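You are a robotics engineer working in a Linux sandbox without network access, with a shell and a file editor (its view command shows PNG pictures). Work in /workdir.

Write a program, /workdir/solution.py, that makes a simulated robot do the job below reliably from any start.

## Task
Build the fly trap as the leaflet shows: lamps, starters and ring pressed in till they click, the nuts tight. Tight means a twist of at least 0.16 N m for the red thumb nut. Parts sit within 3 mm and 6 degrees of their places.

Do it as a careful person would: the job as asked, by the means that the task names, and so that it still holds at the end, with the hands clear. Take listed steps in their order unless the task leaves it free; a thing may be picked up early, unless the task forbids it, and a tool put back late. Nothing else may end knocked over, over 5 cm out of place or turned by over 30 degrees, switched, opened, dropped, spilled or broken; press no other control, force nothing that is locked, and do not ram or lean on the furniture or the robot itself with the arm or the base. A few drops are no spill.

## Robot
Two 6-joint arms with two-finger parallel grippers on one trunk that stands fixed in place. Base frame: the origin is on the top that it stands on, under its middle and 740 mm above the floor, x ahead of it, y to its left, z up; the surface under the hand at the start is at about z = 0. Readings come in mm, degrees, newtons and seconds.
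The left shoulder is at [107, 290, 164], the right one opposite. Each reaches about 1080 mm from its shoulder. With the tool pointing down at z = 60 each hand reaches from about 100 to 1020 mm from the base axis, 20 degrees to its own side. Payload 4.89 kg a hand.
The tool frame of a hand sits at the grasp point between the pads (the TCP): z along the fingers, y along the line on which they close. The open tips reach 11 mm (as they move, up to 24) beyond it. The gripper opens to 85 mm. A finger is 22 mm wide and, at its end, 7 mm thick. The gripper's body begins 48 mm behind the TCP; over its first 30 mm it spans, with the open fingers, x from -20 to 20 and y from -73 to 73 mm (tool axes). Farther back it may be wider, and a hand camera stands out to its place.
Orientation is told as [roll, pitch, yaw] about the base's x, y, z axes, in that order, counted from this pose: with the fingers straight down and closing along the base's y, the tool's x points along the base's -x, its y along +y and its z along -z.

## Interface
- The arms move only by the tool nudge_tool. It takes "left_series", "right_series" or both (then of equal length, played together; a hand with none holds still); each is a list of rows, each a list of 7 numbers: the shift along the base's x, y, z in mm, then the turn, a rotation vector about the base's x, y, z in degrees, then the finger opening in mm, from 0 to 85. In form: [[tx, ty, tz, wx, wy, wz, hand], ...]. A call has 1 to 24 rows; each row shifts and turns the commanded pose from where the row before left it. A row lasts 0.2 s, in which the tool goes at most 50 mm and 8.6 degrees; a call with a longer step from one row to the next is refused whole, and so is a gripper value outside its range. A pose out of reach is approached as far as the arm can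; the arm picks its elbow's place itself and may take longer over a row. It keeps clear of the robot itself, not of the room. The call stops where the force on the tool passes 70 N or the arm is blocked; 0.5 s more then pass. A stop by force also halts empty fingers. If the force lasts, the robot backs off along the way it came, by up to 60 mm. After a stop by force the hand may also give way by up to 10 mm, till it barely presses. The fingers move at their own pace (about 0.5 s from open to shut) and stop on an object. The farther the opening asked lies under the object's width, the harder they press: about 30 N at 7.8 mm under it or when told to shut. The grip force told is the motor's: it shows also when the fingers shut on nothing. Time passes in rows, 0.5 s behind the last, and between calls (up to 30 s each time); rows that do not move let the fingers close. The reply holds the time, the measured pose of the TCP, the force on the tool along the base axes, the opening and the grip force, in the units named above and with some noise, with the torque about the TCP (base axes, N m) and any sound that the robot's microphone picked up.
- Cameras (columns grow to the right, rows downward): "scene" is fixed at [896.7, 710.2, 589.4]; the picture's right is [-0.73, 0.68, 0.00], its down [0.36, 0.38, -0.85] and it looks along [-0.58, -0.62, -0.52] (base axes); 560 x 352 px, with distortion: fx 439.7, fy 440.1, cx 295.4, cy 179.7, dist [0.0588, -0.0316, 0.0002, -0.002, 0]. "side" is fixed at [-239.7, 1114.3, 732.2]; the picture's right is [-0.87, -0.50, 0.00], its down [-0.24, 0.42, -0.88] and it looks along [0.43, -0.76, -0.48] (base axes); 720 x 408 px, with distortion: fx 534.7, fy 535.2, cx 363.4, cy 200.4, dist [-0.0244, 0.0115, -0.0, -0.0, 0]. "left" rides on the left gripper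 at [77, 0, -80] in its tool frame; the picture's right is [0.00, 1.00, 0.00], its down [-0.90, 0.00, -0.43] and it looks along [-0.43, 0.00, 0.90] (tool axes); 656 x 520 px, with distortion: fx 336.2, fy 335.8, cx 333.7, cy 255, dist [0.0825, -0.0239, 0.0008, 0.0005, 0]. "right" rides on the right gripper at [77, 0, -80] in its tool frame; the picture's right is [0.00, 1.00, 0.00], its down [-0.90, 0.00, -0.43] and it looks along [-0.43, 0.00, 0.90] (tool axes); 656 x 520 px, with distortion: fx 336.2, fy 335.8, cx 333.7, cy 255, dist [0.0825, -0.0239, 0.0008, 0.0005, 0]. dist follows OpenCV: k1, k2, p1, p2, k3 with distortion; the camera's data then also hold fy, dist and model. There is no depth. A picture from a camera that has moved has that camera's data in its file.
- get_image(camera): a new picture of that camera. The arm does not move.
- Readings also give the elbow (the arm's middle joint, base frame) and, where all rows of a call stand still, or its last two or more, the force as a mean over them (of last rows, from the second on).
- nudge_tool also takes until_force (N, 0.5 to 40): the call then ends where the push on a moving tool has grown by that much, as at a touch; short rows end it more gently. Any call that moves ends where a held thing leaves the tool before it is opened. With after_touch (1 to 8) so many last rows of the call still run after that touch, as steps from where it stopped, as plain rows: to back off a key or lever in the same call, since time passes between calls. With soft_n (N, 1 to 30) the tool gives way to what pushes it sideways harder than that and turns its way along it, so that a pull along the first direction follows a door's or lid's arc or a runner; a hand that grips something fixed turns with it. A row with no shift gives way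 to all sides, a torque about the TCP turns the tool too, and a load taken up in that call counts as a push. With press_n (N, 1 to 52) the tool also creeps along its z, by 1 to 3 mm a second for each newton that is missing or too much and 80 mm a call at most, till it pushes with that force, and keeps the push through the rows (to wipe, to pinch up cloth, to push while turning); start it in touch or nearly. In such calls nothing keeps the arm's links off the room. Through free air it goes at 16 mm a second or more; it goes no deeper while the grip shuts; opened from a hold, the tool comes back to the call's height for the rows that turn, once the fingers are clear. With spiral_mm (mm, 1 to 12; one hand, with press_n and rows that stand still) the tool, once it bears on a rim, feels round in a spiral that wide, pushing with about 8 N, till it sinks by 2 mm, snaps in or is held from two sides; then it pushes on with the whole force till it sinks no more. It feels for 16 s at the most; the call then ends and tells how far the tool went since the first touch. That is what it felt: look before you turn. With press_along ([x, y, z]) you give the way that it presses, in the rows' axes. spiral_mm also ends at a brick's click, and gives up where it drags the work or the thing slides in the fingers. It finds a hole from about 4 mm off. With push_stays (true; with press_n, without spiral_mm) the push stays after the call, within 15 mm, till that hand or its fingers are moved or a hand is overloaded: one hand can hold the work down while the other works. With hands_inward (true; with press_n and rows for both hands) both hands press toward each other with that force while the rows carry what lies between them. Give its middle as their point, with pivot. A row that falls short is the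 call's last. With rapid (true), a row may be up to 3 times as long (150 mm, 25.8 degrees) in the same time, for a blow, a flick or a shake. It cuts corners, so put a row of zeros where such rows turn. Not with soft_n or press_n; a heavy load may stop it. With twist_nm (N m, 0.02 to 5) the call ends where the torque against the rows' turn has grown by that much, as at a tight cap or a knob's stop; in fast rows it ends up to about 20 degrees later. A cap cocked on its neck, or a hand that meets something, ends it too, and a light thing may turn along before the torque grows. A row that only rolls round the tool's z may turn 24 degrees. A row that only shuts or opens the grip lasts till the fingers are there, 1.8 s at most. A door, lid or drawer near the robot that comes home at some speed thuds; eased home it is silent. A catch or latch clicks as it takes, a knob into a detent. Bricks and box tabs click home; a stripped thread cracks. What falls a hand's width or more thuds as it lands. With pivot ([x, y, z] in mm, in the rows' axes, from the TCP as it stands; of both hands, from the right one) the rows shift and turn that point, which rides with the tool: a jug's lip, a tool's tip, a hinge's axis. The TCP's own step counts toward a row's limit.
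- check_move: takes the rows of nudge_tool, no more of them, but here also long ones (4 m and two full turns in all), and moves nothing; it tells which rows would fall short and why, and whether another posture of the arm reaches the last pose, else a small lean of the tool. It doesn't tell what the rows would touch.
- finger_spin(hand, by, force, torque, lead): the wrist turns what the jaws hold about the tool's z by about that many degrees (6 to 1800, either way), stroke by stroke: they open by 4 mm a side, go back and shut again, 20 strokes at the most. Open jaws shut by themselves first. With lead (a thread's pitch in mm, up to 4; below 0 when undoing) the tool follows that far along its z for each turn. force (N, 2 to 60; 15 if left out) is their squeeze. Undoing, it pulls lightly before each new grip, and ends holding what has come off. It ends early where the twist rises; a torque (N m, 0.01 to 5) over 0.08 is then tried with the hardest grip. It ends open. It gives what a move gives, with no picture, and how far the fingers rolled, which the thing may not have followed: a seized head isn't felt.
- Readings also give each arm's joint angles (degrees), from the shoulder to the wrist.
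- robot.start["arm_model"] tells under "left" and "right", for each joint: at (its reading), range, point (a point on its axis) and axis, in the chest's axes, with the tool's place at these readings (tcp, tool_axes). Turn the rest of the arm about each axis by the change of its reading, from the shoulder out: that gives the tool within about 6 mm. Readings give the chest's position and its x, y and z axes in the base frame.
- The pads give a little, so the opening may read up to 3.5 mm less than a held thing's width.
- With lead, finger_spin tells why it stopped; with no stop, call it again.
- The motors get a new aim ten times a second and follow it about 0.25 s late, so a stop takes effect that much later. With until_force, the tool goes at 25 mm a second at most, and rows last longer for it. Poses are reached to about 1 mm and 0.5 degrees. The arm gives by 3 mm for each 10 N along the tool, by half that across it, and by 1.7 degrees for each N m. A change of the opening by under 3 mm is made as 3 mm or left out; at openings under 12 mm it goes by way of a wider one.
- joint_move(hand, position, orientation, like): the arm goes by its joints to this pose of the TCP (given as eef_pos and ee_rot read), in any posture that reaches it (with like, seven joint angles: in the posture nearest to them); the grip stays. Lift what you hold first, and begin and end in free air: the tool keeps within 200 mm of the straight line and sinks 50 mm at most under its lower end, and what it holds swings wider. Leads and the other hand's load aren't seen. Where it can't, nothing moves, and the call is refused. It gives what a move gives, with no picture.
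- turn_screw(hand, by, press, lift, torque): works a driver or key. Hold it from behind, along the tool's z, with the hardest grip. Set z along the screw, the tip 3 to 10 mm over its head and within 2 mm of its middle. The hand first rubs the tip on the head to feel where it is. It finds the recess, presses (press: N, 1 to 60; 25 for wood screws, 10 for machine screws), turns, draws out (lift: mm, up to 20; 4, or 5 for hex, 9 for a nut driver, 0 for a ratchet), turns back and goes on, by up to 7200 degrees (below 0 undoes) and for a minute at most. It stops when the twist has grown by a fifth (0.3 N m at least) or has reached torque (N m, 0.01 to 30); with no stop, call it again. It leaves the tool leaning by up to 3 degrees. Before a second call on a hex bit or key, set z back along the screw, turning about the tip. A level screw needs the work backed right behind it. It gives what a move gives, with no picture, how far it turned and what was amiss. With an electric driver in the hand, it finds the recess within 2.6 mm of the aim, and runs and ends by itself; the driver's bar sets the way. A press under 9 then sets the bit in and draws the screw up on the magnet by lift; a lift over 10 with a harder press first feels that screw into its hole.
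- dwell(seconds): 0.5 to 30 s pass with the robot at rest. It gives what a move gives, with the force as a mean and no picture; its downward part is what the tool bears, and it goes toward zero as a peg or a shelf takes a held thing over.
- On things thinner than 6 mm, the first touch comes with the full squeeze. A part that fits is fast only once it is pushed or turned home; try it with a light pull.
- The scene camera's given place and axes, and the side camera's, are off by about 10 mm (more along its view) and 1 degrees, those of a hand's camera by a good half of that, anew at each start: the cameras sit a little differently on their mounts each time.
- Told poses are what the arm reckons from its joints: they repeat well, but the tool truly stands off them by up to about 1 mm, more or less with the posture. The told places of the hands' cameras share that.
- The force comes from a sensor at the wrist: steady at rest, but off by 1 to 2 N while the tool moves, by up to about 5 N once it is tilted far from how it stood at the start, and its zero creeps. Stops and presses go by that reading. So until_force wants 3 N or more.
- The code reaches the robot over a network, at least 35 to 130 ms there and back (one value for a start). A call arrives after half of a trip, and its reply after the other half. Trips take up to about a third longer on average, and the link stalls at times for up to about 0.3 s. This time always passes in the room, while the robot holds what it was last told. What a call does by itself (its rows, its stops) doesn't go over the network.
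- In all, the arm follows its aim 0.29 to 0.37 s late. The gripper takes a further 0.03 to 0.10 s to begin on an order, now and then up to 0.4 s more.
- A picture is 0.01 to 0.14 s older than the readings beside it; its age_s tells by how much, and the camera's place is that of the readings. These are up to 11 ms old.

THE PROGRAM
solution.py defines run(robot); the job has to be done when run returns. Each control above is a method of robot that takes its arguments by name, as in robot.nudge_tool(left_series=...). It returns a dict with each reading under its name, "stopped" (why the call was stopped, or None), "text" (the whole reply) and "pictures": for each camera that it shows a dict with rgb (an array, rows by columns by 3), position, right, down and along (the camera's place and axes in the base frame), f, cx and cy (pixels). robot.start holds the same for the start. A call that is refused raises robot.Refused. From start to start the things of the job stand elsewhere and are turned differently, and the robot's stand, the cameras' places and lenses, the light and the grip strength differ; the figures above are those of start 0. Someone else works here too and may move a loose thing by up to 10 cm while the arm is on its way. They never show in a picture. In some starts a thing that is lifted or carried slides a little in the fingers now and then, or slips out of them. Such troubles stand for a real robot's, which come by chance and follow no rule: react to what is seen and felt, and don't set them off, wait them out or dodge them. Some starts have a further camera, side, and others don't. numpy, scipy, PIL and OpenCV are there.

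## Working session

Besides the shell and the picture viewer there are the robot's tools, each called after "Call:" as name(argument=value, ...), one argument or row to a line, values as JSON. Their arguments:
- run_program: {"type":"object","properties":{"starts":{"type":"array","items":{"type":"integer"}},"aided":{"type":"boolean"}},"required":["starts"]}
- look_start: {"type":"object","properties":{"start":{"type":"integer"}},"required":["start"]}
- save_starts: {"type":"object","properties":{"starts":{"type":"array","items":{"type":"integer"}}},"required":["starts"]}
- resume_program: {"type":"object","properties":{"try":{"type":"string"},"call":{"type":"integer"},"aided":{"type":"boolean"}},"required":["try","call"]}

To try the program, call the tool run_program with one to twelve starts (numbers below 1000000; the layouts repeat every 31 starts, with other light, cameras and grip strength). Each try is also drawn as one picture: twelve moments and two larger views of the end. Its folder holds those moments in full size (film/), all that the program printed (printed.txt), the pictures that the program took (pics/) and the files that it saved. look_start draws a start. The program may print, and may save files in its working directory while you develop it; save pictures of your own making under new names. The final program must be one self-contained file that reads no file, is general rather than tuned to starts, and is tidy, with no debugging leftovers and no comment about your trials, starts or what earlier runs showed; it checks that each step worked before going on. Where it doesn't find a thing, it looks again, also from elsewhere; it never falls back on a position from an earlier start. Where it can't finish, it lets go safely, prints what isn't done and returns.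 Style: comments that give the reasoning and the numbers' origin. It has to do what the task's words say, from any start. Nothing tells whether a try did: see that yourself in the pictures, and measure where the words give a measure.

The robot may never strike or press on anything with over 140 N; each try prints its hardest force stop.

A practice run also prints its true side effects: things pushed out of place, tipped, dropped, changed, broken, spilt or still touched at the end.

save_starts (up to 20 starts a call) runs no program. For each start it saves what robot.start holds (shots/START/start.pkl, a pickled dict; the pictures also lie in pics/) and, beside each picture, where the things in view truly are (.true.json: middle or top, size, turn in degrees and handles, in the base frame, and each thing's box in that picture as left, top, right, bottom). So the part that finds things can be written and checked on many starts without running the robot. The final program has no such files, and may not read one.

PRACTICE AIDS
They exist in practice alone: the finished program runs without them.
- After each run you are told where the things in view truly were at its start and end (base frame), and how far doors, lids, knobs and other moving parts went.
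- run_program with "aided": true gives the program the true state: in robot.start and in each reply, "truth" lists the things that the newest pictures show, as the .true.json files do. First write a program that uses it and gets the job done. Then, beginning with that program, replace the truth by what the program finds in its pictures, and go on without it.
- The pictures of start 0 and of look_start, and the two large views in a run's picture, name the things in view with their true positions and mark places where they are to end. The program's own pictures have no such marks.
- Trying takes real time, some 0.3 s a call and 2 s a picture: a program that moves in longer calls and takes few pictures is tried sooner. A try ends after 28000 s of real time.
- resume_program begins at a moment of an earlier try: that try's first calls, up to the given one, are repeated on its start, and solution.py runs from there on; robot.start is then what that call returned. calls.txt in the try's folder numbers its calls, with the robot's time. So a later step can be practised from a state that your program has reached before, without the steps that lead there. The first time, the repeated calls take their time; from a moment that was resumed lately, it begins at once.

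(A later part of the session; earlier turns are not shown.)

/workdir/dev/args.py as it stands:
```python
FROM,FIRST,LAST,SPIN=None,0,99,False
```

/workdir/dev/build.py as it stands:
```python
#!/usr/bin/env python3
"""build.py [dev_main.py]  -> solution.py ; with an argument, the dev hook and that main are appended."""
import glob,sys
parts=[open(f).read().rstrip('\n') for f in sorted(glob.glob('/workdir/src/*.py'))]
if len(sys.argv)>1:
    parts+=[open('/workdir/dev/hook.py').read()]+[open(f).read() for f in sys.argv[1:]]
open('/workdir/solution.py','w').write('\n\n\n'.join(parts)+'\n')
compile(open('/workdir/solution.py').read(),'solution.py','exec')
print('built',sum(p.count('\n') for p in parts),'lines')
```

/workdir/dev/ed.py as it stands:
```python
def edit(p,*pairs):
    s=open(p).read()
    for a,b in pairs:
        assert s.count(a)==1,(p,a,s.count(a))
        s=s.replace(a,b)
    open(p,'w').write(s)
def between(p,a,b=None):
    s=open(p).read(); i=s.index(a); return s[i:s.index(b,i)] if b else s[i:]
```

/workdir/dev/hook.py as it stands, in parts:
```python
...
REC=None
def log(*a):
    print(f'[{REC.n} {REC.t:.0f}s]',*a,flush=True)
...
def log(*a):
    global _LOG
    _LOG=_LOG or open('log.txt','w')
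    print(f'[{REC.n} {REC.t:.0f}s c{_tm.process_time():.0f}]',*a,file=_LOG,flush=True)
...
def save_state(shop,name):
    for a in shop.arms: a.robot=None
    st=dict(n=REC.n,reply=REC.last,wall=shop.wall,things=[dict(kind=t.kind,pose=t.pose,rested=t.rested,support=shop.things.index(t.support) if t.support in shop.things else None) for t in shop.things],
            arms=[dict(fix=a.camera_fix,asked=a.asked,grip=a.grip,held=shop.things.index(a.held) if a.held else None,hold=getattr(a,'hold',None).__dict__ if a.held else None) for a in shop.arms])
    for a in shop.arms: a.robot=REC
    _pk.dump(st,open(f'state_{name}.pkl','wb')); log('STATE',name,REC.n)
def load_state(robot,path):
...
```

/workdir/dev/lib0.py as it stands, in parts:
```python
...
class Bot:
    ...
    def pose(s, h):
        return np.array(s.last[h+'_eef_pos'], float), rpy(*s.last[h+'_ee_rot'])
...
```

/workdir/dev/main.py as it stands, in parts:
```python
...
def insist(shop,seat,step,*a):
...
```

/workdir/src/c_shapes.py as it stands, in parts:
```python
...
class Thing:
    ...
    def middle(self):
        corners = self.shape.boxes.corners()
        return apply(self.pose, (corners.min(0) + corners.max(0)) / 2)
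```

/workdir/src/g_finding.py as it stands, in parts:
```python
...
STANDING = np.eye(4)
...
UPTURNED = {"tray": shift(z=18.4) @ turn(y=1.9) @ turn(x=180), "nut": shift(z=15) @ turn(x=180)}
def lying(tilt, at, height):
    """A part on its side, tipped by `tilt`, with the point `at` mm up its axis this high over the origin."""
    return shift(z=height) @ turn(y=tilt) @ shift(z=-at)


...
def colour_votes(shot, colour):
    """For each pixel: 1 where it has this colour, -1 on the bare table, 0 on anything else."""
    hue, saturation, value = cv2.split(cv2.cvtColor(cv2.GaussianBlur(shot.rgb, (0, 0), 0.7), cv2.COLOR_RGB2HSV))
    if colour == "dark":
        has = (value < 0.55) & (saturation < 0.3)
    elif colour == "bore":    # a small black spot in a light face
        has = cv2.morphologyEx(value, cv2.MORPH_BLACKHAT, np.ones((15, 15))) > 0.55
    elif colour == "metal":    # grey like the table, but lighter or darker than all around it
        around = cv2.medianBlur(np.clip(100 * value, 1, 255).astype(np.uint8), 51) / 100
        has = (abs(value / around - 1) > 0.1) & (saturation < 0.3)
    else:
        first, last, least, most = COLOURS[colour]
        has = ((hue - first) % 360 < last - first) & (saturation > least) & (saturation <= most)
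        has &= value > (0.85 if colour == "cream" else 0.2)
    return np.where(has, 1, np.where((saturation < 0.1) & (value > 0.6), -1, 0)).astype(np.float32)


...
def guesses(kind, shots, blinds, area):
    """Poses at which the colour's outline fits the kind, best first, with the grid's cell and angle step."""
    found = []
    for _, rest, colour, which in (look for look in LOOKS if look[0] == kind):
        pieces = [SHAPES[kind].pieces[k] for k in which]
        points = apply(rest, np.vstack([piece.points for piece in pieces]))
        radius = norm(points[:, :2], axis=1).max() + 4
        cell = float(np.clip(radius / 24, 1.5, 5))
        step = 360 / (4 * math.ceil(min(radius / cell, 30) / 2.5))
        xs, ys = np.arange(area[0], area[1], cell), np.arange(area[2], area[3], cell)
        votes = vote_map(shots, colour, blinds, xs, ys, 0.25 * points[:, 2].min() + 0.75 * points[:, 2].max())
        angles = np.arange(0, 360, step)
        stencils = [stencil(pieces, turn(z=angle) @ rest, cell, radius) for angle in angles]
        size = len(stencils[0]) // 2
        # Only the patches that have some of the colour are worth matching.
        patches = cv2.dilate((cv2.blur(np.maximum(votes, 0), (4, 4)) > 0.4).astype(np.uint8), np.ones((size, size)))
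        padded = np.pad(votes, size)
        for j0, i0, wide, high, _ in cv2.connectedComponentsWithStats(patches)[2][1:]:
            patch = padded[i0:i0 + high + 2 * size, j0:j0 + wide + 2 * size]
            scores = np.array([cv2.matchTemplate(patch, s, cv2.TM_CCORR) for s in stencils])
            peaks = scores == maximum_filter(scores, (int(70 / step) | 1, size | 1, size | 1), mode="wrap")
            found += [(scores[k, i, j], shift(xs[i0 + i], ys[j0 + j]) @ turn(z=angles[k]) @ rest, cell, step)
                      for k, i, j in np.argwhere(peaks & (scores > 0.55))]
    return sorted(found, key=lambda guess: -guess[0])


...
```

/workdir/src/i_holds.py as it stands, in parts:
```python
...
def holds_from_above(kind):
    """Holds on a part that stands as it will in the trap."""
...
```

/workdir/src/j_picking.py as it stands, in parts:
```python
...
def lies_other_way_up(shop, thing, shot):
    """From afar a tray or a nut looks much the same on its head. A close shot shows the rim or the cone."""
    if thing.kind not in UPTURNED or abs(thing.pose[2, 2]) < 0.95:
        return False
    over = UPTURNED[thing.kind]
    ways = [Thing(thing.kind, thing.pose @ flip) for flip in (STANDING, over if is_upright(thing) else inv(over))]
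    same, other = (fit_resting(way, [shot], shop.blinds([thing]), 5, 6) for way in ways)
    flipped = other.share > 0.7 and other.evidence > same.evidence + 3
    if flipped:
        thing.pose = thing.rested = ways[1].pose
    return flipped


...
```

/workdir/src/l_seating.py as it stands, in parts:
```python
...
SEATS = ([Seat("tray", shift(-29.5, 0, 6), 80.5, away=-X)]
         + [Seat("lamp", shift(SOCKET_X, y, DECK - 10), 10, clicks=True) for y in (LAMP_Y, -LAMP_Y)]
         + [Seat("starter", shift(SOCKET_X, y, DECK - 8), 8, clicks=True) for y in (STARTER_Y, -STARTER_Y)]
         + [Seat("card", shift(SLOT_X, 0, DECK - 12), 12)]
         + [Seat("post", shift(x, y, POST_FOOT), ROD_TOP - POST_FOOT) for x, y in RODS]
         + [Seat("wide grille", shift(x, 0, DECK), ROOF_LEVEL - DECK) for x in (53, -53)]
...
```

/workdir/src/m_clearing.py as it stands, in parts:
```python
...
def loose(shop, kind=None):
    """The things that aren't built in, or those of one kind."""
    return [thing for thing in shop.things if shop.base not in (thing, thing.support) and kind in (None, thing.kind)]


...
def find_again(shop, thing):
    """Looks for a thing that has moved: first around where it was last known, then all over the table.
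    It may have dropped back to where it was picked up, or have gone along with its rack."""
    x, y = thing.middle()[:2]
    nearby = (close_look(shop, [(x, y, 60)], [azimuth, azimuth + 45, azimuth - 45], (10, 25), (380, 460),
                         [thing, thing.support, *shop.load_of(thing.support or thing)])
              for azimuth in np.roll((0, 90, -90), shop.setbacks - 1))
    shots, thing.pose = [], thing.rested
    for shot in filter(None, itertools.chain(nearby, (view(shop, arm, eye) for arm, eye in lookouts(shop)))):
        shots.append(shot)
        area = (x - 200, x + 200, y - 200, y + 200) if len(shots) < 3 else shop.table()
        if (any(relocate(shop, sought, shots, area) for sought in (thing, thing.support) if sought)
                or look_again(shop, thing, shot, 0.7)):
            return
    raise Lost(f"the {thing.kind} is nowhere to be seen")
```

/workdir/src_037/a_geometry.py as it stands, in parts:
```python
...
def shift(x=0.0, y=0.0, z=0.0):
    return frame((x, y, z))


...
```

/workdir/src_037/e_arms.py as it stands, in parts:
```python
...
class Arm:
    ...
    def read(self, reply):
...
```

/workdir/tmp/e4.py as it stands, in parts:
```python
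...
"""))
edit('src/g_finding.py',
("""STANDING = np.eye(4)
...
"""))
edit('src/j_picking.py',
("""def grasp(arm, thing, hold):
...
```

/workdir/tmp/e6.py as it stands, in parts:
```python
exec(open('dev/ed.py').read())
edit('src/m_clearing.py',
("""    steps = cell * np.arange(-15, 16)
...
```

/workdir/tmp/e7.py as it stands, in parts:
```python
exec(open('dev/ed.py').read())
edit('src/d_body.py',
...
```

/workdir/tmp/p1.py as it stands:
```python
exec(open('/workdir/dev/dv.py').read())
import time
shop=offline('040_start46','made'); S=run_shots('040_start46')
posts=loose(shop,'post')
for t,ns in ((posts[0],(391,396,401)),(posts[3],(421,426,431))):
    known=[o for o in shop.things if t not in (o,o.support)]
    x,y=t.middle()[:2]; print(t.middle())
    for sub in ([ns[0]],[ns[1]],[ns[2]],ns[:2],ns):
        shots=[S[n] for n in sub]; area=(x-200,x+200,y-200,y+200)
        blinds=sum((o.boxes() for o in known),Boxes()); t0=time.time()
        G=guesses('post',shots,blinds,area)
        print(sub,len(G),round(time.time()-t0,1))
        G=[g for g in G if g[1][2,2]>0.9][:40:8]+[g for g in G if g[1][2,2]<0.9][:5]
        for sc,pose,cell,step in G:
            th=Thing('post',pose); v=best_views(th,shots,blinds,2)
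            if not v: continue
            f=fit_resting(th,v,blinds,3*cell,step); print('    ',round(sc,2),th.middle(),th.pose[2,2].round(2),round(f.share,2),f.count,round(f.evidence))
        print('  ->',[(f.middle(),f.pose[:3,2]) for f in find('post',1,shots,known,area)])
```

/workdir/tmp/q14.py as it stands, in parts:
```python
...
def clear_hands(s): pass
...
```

View /workdir/tmp/m.png

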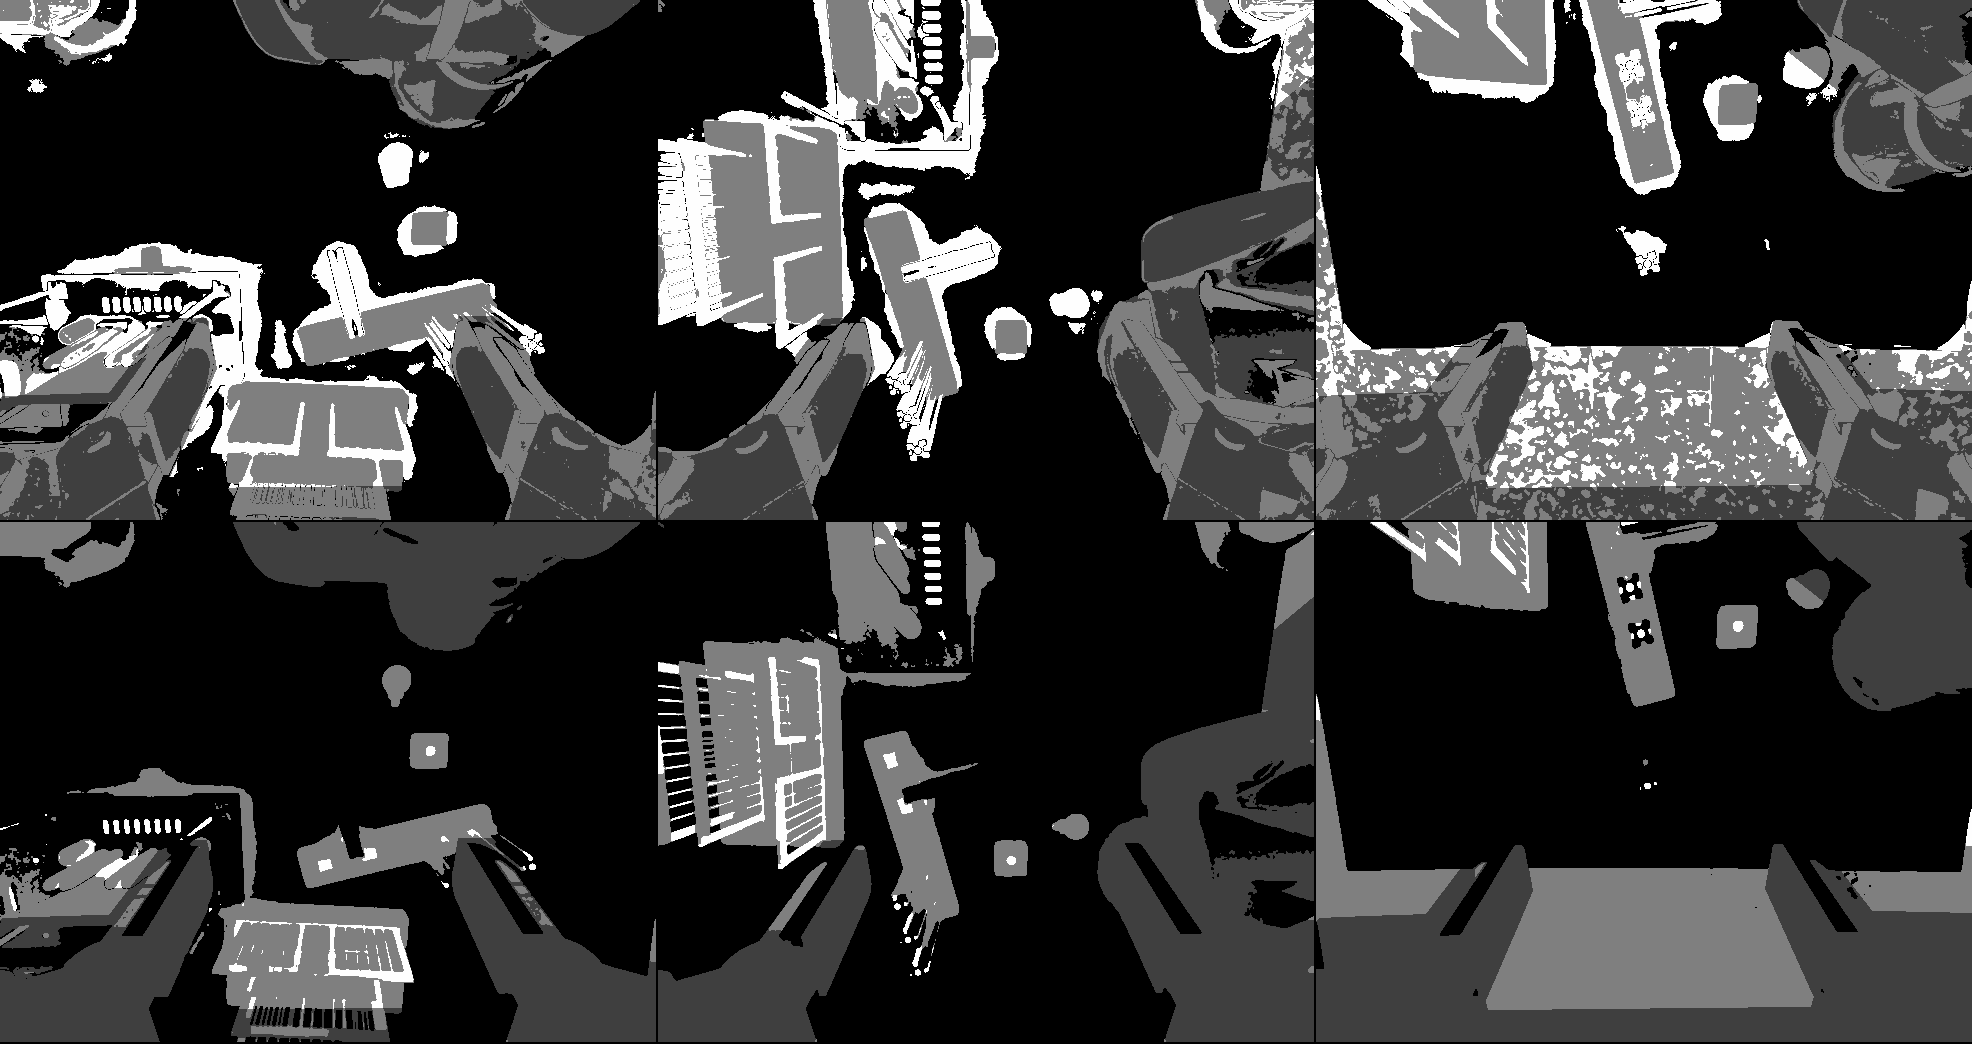

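```bash
cd /workdir && python - <<'E'
exec(open('dev/ed.py').read())
edit('src/g_finding.py',
("""    elif colour == "metal":    # grey like the table, but lighter or darker than all around it
        around = cv2.medianBlur(np.clip(100 * value, 1, 255).astype(np.uint8), 51) / 100
        has = (abs(value / around - 1) > 0.1) & (saturation < 0.3)
""","""    elif colour == "metal":    # grey like the table, but lighter than all around it; a groove is bridged
        around = cv2.medianBlur(np.clip(100 * value, 1, 255).astype(np.uint8), 51) / 100
        ridges = ((value > 1.1 * around) & (saturation < 0.2)).astype(np.uint8)
        has = cv2.morphologyEx(ridges, cv2.MORPH_CLOSE, np.ones((9, 9))) > 0
"""),
("""        angles = np.arange(0, 360, step)
""","""        angles = np.arange(0, 90 if rest is STANDING and kind in ("post", "nut", "starter") else 360, step)
"""))
E
timeout 300 python tmp/p1.py | head -42
```

```text
[280.92 278.14  56.46]
[391] 6 0.2
     0.7 [364.   467.87  56.  ] 1.0 0.62 56 13
     0.89 [336.58 290.47  10.  ] 0.0 0.92 62 34
     0.89 [336.57 290.47  10.  ] -0.0 0.92 62 34
     0.82 [334.49 290.4   19.97] 0.19 1.0 68 41
     0.82 [330.41 289.6   19.99] 0.19 0.71 102 31
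  -> [(array([334.49, 290.4 ,  19.97]), array([0.95, 0.24, 0.19]))]
[396] 14 0.1
     0.84 [357.77 465.47  56.  ] 1.0 0.62 68 16
     0.91 [336.94 293.01  10.  ] 0.0 0.58 62 15
     0.91 [336.98 293.03  10.  ] -0.0 0.58 62 15
     0.81 [333.47 293.14  19.99] 0.19 0.59 70 17
     0.81 [333.52 290.22  20.  ] 0.19 0.49 103 15
     0.63 [420.16 415.77  10.  ] -0.0 0.06 35 -7
  -> [(array([333.47, 293.14,  19.99]), array([0.95, 0.24, 0.19]))]
[401] 6 0.2
     0.76 [357.63 463.03  56.02] 1.0 0.8 60 22
     0.92 [335.13 286.88  10.01] 0.0 0.88 69 31
     0.92 [335.99 287.05  10.01] -0.0 0.9 69 31
     0.89 [334.13 291.08  19.98] 0.19 0.98 81 40
     0.89 [334.2  291.18  20.  ] 0.19 0.79 71 29
  -> [(array([334.13, 291.08,  19.98]), array([0.95, 0.25, 0.19]))]
(391, 396) 6 0.2
     0.76 [353.52 451.74  56.  ] 1.0 0.58 65 13
     0.88 [336.9  290.87  10.02] 0.0 0.57 124 30
     0.88 [336.86 290.86  10.02] -0.0 0.58 124 30
     0.82 [334.25 290.4   19.97] 0.19 0.79 138 59
     0.82 [334.24 290.36  20.  ] 0.19 0.52 205 37
  -> [(array([334.25, 290.4 ,  19.97]), array([0.95, 0.24, 0.19]))]
(391, 396, 401) 6 0.2
     0.6 [353.54 448.83  56.01] 1.0 0.45 119 9
     0.8 [333.3  292.27   9.97] -0.0 0.5 133 18
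     0.8 [334.27 292.53   9.98] 0.0 0.54 134 21
     0.8 [334.17 290.95  19.9 ] 0.19 0.79 150 58
     0.8 [334.42 290.64  19.98] 0.19 0.43 175 17
  -> [(array([334.17, 290.95,  19.9 ]), array([0.95, 0.25, 0.19]))]
[354.39 562.01  56.4 ]
[421] 2 0.2
     0.7 [357.18 562.34  56.  ] 1.0 0.89 62 24
  -> [(array([357.18, 562.34,  56.  ]), array([0., 0., 1.]))]
[426] 6 0.1
```

```bash
cd /workdir && python - <<'E'
exec(open('dev/ed.py').read())
edit('src/m_clearing.py',("for sought in (thing, thing.support) if sought)","for sought in (thing.support, thing) if sought)"))
E
cat > dev/x_post2.py <<'E'
def run(robot):
    shop=load_state(robot,'040_start46/state_made.pkl')
    try:
        posts=loose(shop,'post'); shop.setbacks=1
        for t in (posts[3],posts[0]):
            find_again(shop,t)
        posts[1].tried=posts[2].tried=[(None,holds_from_above('post')[0])]*20
        for seat in SEATS[6:8]: insist(shop,seat,build_in,seat)
    except Exception: log(_tb.format_exc()[-900:])
    clear_hands(shop)
E
python dev/build.py dev/args.py dev/main.py dev/x_post2.py; grep STATE runs/040_start46/log.txt
```

```text
built 2675 lines
[432 658s c2] STATE made 432
```

Call:
resume_program(
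  try="040_start46",
  call=432,
  aided=true,
)

```text
start 46: the program ran to its end; ended at 833 s after 116 calls; force stops 0; side effects: none; picture: runs/041_start46/film.png
truly, at the start (base frame, mm): wide grille middle [556.0, 250.0, 59.0], turned -93.0 degrees; narrow grille middle [488.0, 315.0, 59.0], turned -93.0 degrees; wide grille middle [592.0, 248.0, 59.0], turned -93.0 degrees; narrow grille middle [481.0, 193.0, 59.0], turned -93.0 degrees; yellow trap card middle [520.0, 252.0, 59.0], turned -93.0 degrees; grooved post middle [354.0, 462.0, 72.0], turned -76.0 degrees; grooved post middle [363.0, 427.0, 72.0], turned -76.0 degrees; grooved post middle [372.0, 392.0, 72.0], turned -76.0 degrees; grooved post middle [380.0, 357.0, 72.0], turned -76.0 degrees; fly trap roof middle [451.0, -205.0, 12.0], turned -90.0 degrees; orange catch tray middle [202.0, 180.0, 10.0], turned 106.0 degrees; blue lamp middle [265.0, 561.0, 8.0], turned 126.0 degrees; lamp starter middle [251.0, 321.0, 11.0], turned 59.0 degrees; blue lamp middle [551.0, 59.0, 8.0], turned -129.0 degrees; lamp starter middle [248.0, 28.0, 11.0], turned 84.0 degrees; red thumb nut middle [138.0, -327.0, 8.0], turned 140.0 degrees
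truly, at the end (base frame, mm): wide grille middle [556.0, 250.0, 59.0], turned -93.0 degrees; narrow grille middle [488.0, 315.0, 59.0], turned -93.0 degrees; wide grille middle [592.0, 248.0, 59.0], turned -93.0 degrees; narrow grille middle [481.0, 193.0, 59.0], turned -93.0 degrees; yellow trap card middle [403.0, 50.0, 86.0], turned 90.0 degrees; grooved post middle [428.0, -43.0, 97.0], turned -90.0 degrees; grooved post middle [363.0, 427.0, 72.0], turned -76.0 degrees; grooved post middle [372.0, 392.0, 72.0], turned -76.0 degrees; grooved post middle [427.0, 143.0, 97.0], turned 0.0 degrees; fly trap roof middle [451.0, -205.0, 12.0], turned -90.0 degrees; orange catch tray middle [331.0, 50.0, 16.0], turned -90.0 degrees; blue lamp middle [367.0, 23.0, 86.0], turned -90.0 degrees; lamp starter middle [367.0, 116.0, 55.0], turned 1.0 degrees; blue lamp middle [367.0, 77.0, 86.0], turned -90.0 degrees; lamp starter middle [367.0, -16.0, 55.0], turned 38.0 degrees; red thumb nut middle [138.0, -327.0, 8.0], turned 140.0 degrees
post: the post slipped out of the fingers
```

```bash
cd /workdir && grep -v "fit_\|STATE" runs/041_start46/log.txt | cut -c1-200
```

```text
[436 662s c1]   found post [357.29 562.31  56.  ] [-0. -0.  1.]
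[440 667s c1]   found post [334.24 290.69  19.97] [-0.98 -0.    0.19]
[440 667s c1] SEAT 6 post build_in real 89
[453 692s c2]   picked right 20.0 cost 0.0 F [-0.2 -0.1 -1.5]
[468 714s c3]   handed to left 20.0
[473 721s c3]   hover left watched True [ 53.46  93.01 207.72  -0.21  -0.01  89.87]
[487 745s c5]    stop on way to -5: out 0.6 [53.   92.88 41.56 -0.03 -0.18 90.34] F [-0.  -0.4 -0.2]
[493 751s c6]   seat out 0.2
[493 751s c6] SEAT 7 post build_in real 213
[501 764s c6]   picked left 20.0 cost 0.0 F [-0.6 -0.9 -1.2]
[505 769s c6]   > left nudge_tool ['stopped in row 4 (left hand): the held thing left the tool; the comman']
[505 769s c6] build_in:2449 / put_in:2118 / wrapper:2639 / hover:1981 / travel:1101 / go:1070 / follow:804 / nudge:794
[505 769s c6] PRINT post: the post slipped out of the fingers
[511 778s c7]   found post [359.4  562.52  56.02] [-0.  0.  1.]
[520 789s c7]   picked left 20.0 cost 0.0 F [-1.3 -0.3 -1. ]
[524 797s c7]   hover left watched True [ 52.9  -93.19 207.66  -0.11   0.05   0.13]
[538 821s c9]    stop on way to -5: out 0.4 [ 53.17 -93.35  41.44   0.02  -0.26  -0.26] F [-0.3 -0.9  0. ]
[544 826s c9]   seat out 0.1
```

```bash
cd /workdir && grep -v "fit_\|STATE" runs/039_start46/log.txt | cut -c1-200 | tail -22; cat > dev/x_nuts2.py <<'E'
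def run(robot):
    shop=load_state(robot,'037_start46/state_before15.pkl'); REC.n=721
    try:
        nuts=sorted(loose(shop,'nut'),key=lambda t:-t.middle()[0]); shop.setbacks=1
        for t,xy in zip(nuts,((316,-402),(186,-99))):
            t.pose=t.rested=shift(*xy)@shift(-5,6)@lying(90,7.5,11.6)
        for t in nuts[:2]: find_again(shop,t)
        nuts[2].tried=nuts[3].tried=[(None,holds_from_above('nut')[0])]*20
        save_state(shop,'made')
        for seat in SEATS[15:17]: insist(shop,seat,build_in,seat)
    except Exception: log(_tb.format_exc()[-900:])
    clear_hands(shop)
E
python dev/build.py dev/args.py dev/main.py dev/x_nuts2.py
```

```text
[698 1102s c2]   found nut [ 316.18 -402.03   11.6 ] [-1.  0.  0.]
[705 1116s c3]   > left nudge_tool ['the left forearm leant on something, up to 10 N']
[706 1117s c3]   > left nudge_tool ['the left forearm leant on something, up to 14 N']
[707 1119s c3]   > left nudge_tool ['the left forearm leant on something, up to 14 N']
[707 1119s c3]   picked left 23.7 cost 3.6 F [-1.  -0.8 -0.8]
[714 1135s c4]   set down left [ 217.1 -155.1   47.4]
[721 1146s c4]   found nut [186.46 -99.2   11.6 ] [-1. -0.  0.]
[721 1146s c15] Traceback (most recent call last):
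  File "solution.py", line 2721, in run
    if abs(nuts[1].pose[2,2])<0.5: tip(shop,nuts[1],lambda p:p[2,2]<-0.5)
                                   ~~~^^^^^^^^^^^^^^^^^^^^^^^^^^^^^^^^^^^
  File "solution.py", line 2714, in tip
    arm=pick(shop,t,lambda t:[h for h in holds_for_carrying(t) if h.cost>3],suits)
  File "solution.py", line 2632, in wrapper
    r=fn(*a,**k)
  File "solution.py", line 1698, in pick
    arm, hold = approach(shop, thing, holds_for(thing), suits)
                ~~~~~~~~^^^^^^^^^^^^^^^^^^^^^^^^^^^^^^^^^^^^^^
  File "solution.py", line 1692, in approach
    raise NoWay(f"no hand can get at the {thing.kind}")
<run_path>.NoWay: no hand can get at the nut

built 2677 lines
```

Call:
resume_program(
  try="039_start46",
  call=721,
  aided=true,
)

```text
start 46: the program ran to its end; ended at 1332 s after 118 calls; force stops 0; side effects: none; picture: runs/042_start46/film.png
truly, at the start (base frame, mm): wide grille middle [556.0, 250.0, 59.0], turned -93.0 degrees; narrow grille middle [488.0, 315.0, 59.0], turned -93.0 degrees; wide grille middle [592.0, 248.0, 59.0], turned -93.0 degrees; narrow grille middle [481.0, 193.0, 59.0], turned -93.0 degrees; yellow trap card middle [520.0, 252.0, 59.0], turned -93.0 degrees; grooved post middle [354.0, 462.0, 72.0], turned -76.0 degrees; grooved post middle [363.0, 427.0, 72.0], turned -76.0 degrees; grooved post middle [372.0, 392.0, 72.0], turned -76.0 degrees; grooved post middle [380.0, 357.0, 72.0], turned -76.0 degrees; fly trap roof middle [451.0, -205.0, 12.0], turned -90.0 degrees; orange catch tray middle [202.0, 180.0, 10.0], turned 106.0 degrees; blue lamp middle [265.0, 561.0, 8.0], turned 126.0 degrees; lamp starter middle [251.0, 321.0, 11.0], turned 59.0 degrees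; blue lamp middle [551.0, 59.0, 8.0], turned -129.0 degrees; lamp starter middle [248.0, 28.0, 11.0], turned 84.0 degrees; red thumb nut middle [138.0, -327.0, 8.0], turned 140.0 degrees
truly, at the end (base frame, mm): wide grille middle [428.0, 49.0, 98.0], turned -90.0 degrees; narrow grille middle [375.0, 142.0, 98.0], turned 0.0 degrees; wide grille middle [322.0, 50.0, 98.0], turned -90.0 degrees; narrow grille middle [374.0, -44.0, 98.0], turned 0.0 degrees; yellow trap card middle [403.0, 50.0, 86.0], turned 90.0 degrees; grooved post middle [322.0, -43.0, 97.0], turned 89.0 degrees; grooved post middle [322.0, 143.0, 97.0], turned 0.0 degrees; grooved post middle [428.0, -44.0, 97.0], turned 0.0 degrees; grooved post middle [428.0, 142.0, 97.0], turned 0.0 degrees; fly trap roof middle [374.0, 49.0, 165.0], turned -90.0 degrees; orange catch tray middle [331.0, 50.0, 16.0], turned -90.0 degrees; blue lamp middle [367.0, 23.0, 86.0], turned -90.0 degrees; lamp starter middle [367.0, 116.0, 55.0], turned 0.0 degrees; lamp starter middle [367.0, -16.0, 55.0], turned 38.0 degrees; red thumb nut middle [138.0, -327.0, 8.0], turned 140.0 degrees; red thumb nut middle [428.0, 143.0, 171.0], turned 16.0 degrees
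```

```bash
cd /workdir && grep -v "fit_\|STATE" runs/042_start46/log.txt | cut -c1-200 | tail -32; grep "fit_" runs/042_start46/log.txt | cut -c1-170 | head -50
```

```text
[725 1151s c1]   found nut [ 316.75 -401.71   11.6 ] [-1. -0.  0.]
[730 1157s c1]   found nut [187.18 -98.19  11.6 ] [-1. -0.  0.]
[730 1157s c1] SEAT 15 nut build_in real 111
[746 1180s c2]   picked left 23.2 cost 0.0 F [ 0.2 -0.8  0.4]
[761 1209s c3]   handed to right 23.2
[769 1226s c4]   hover right watched True [ 52.83  93.73 208.34  -0.17  -0.01 150.06]
[780 1241s c6]    stop on way to 2: out 6.6 [ 53.61  93.6  163.56   0.02   0.07 149.99] F [0.6  0.69 1.8 ]
[786 1246s c7]   seat out 6.3
[786 1246s c7] SEAT 16 nut build_in real 250
[797 1269s c8]   picked left 23.7 cost 0.0 F [ 0.2 -1.3  0.6]
[812 1294s c9]   handed to right 23.7
[818 1308s c9]   hover right watched True [ 52.97 -93.18 208.12  -0.17  -0.24 120.14]
[829 1321s c11]    stop on way to 2: out 7.0 [ 53.57 -92.97 163.95  -0.04  -0.12 120.22] F [0.7 0.1 1. ]
[835 1326s c12]   seat out 6.3
[738 1171s c2]     fit_resting < look_again [738] [1.] 75 [ 0.59  1.22  0.06  0.   -0.   -7.51] 33
[742 1174s c2]     fit_resting < look_again [742] [1.] 75 [-0.01  0.02  0.07  0.   -0.    0.16] 33
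[756 1200s c2]     fit_held < measure_grip [754, 756] [0.73 0.84] 117 [ 0.13 -0.05 -1.84 -0.    0.48 -0.  ] 34
[756 1200s c3]     fit_resting < hand_over [756] [0.91] 54 [-0.8   0.29 -0.41  0.03 -0.   -0.03] 20
[773 1229s c4]     fit_trap < place_trap [771] [0.25 0.96 0.   0.   0.   0.  ] 311 [-1.01 -0.57  1.18  0.07  0.05  0.07] 150
[773 1229s c4]     fit_trap < sight [773] [0.9  0.79 0.96 0.   0.05 0.  ] 498 [ 0.85  0.72  0.35  0.1  -0.04 -0.05] 203
[773 1229s c4]     fit_held < measure_grip [771, 773] [0.7  0.62] 100 [-0.13  0.01 -0.04 -0.   -0.1   0.  ] 14
[778 1234s c5]     fit_trap < place_trap [776] [0.27 0.94 0.   0.   0.   0.  ] 281 [-0.02  0.08 -0.05 -0.01  0.01 -0.  ] 132
[778 1234s c5]     fit_trap < sight [778] [0.91 0.83 0.98 0.   0.1  0.  ] 455 [1.06 0.72 0.53 0.07 0.02 0.01] 192
[778 1234s c5]     fit_held < measure_grip [776, 778] [0.79 0.59] 97 [ 0.21  0.   -0.26 -0.   -0.13  0.  ] 18
[786 1246s c6]     fit_trap < place_trap [784] [0.12 0.96 0.   0.   0.   0.  ] 264 [ 0.01  0.13 -0.23  0.02 -0.01  0.05] 138
[786 1246s c7]     fit_trap < sight [786] [0.89 0.81 0.93 0.   0.11 0.  ] 515 [ 0.77  0.52  0.63  0.03 -0.08  0.01] 212
[786 1246s c7]     fit_resting < look_at_seat [784, 786] [0.25 0.3 ] 128 [ 0.71  0.6   0.21 -0.12 -0.11 -0.07] -11
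[786 1246s c7]     fit_resting < look_at_seat [784, 786] [1. 1.] 130 [ 0.6   0.4   2.34  0.15  0.39 -0.06] 58
[786 1246s c7]     fit_resting < look_at_seat [784, 786] [1. 1.] 130 [ 0.51  0.23 -1.26  0.19  0.36 -0.12] 58
[793 1262s c8]     fit_resting < look_again [793] [1.] 74 [-0.06  0.19  0.07  0.    0.    0.17] 34
[807 1285s c8]     fit_held < measure_grip [805, 807] [0.71 0.65] 121 [ 0.4  -0.11 -0.28 -0.    0.3  -0.  ] 23
[807 1285s c9]     fit_resting < hand_over [807] [0.91] 57 [-0.43 -0.39  0.44 -0.1  -0.   -0.03] 21
[822 1310s c10]     fit_trap < place_trap [820] [0.9 0.9 0.  0.  0.  0. ] 308 [ 0.28 -0.18 -0.17  0.12 -0.09 -0.01] 131
[822 1310s c10]     fit_trap < sight [822] [0.86 0.86 0.   1.   0.   0.  ] 399 [ 0.34  0.66  0.48 -0.16 -0.09  0.17] 162
[822 1310s c10]     fit_held < measure_grip [820, 822] [0.95 1.  ] 104 [-0.4  -0.01  0.88 -0.    0.   -0.  ] 35
[827 1315s c10]     fit_trap < place_trap [825] [0.88 0.88 0.   0.6  0.   0.  ] 259 [ 0.12  0.2  -0.57 -0.04 -0.15 -0.07] 101
[827 1315s c11]     fit_trap < sight [827] [0.86 0.8  0.   1.   0.   0.  ] 378 [ 0.27  0.61  1.04 -0.16  0.04  0.24] 143
[827 1315s c11]     fit_held < measure_grip [825, 827] [0.94 0.95] 103 [-0.02  0.01  0.05 -0.   -0.    0.  ] 33
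[835 1326s c11]     fit_trap < place_trap [833] [0.95 0.9  0.   0.   0.   0.  ] 276 [ 0.08 -0.23  0.46  0.02 -0.01 -0.2 ] 115
[835 1326s c11]     fit_trap < sight [835] [0.86 0.86 0.   1.   0.   0.  ] 371 [ 0.28  0.68  0.68 -0.17  0.01  0.2 ] 150
[835 1326s c11]     fit_resting < look_at_seat [833, 835] [0.29 0.2 ] 126 [ 0.8   0.47  0.04  0.03 -0.   -0.23] -14
[835 1326s c12]     fit_resting < look_at_seat [833, 835] [1. 1.] 129 [0.76 0.44 2.28 0.14 0.12 0.  ] 53
[835 1326s c12]     fit_resting < look_at_seat [833, 835] [1. 1.] 129 [ 0.6   0.35 -1.35  0.13  0.09 -0.11] 53
```

```bash
cd /workdir && python - <<'E'
exec(open('dev/ed.py').read())
edit('src/j_picking.py',
('''    """From afar a tray or a nut looks much the same on its head. A close shot shows the rim or the cone."""
    if thing.kind not in UPTURNED or abs(thing.pose[2, 2]) < 0.95:''','''    """From afar a tray or a nut looks much the same either way round. A close shot shows the rim or the cone."""
    if thing.kind not in UPTURNED:'''))
E
echo "FROM,FIRST,LAST,SPIN=None,0,99,True" > dev/args.py; python dev/build.py dev/args.py dev/main.py; timeout 100 python dev/dryall.py 037_start43; rm -rf src_043; cp -r src src_043
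```

```text
built 2665 lines
037_start43 (True, 19, 541, [])
```

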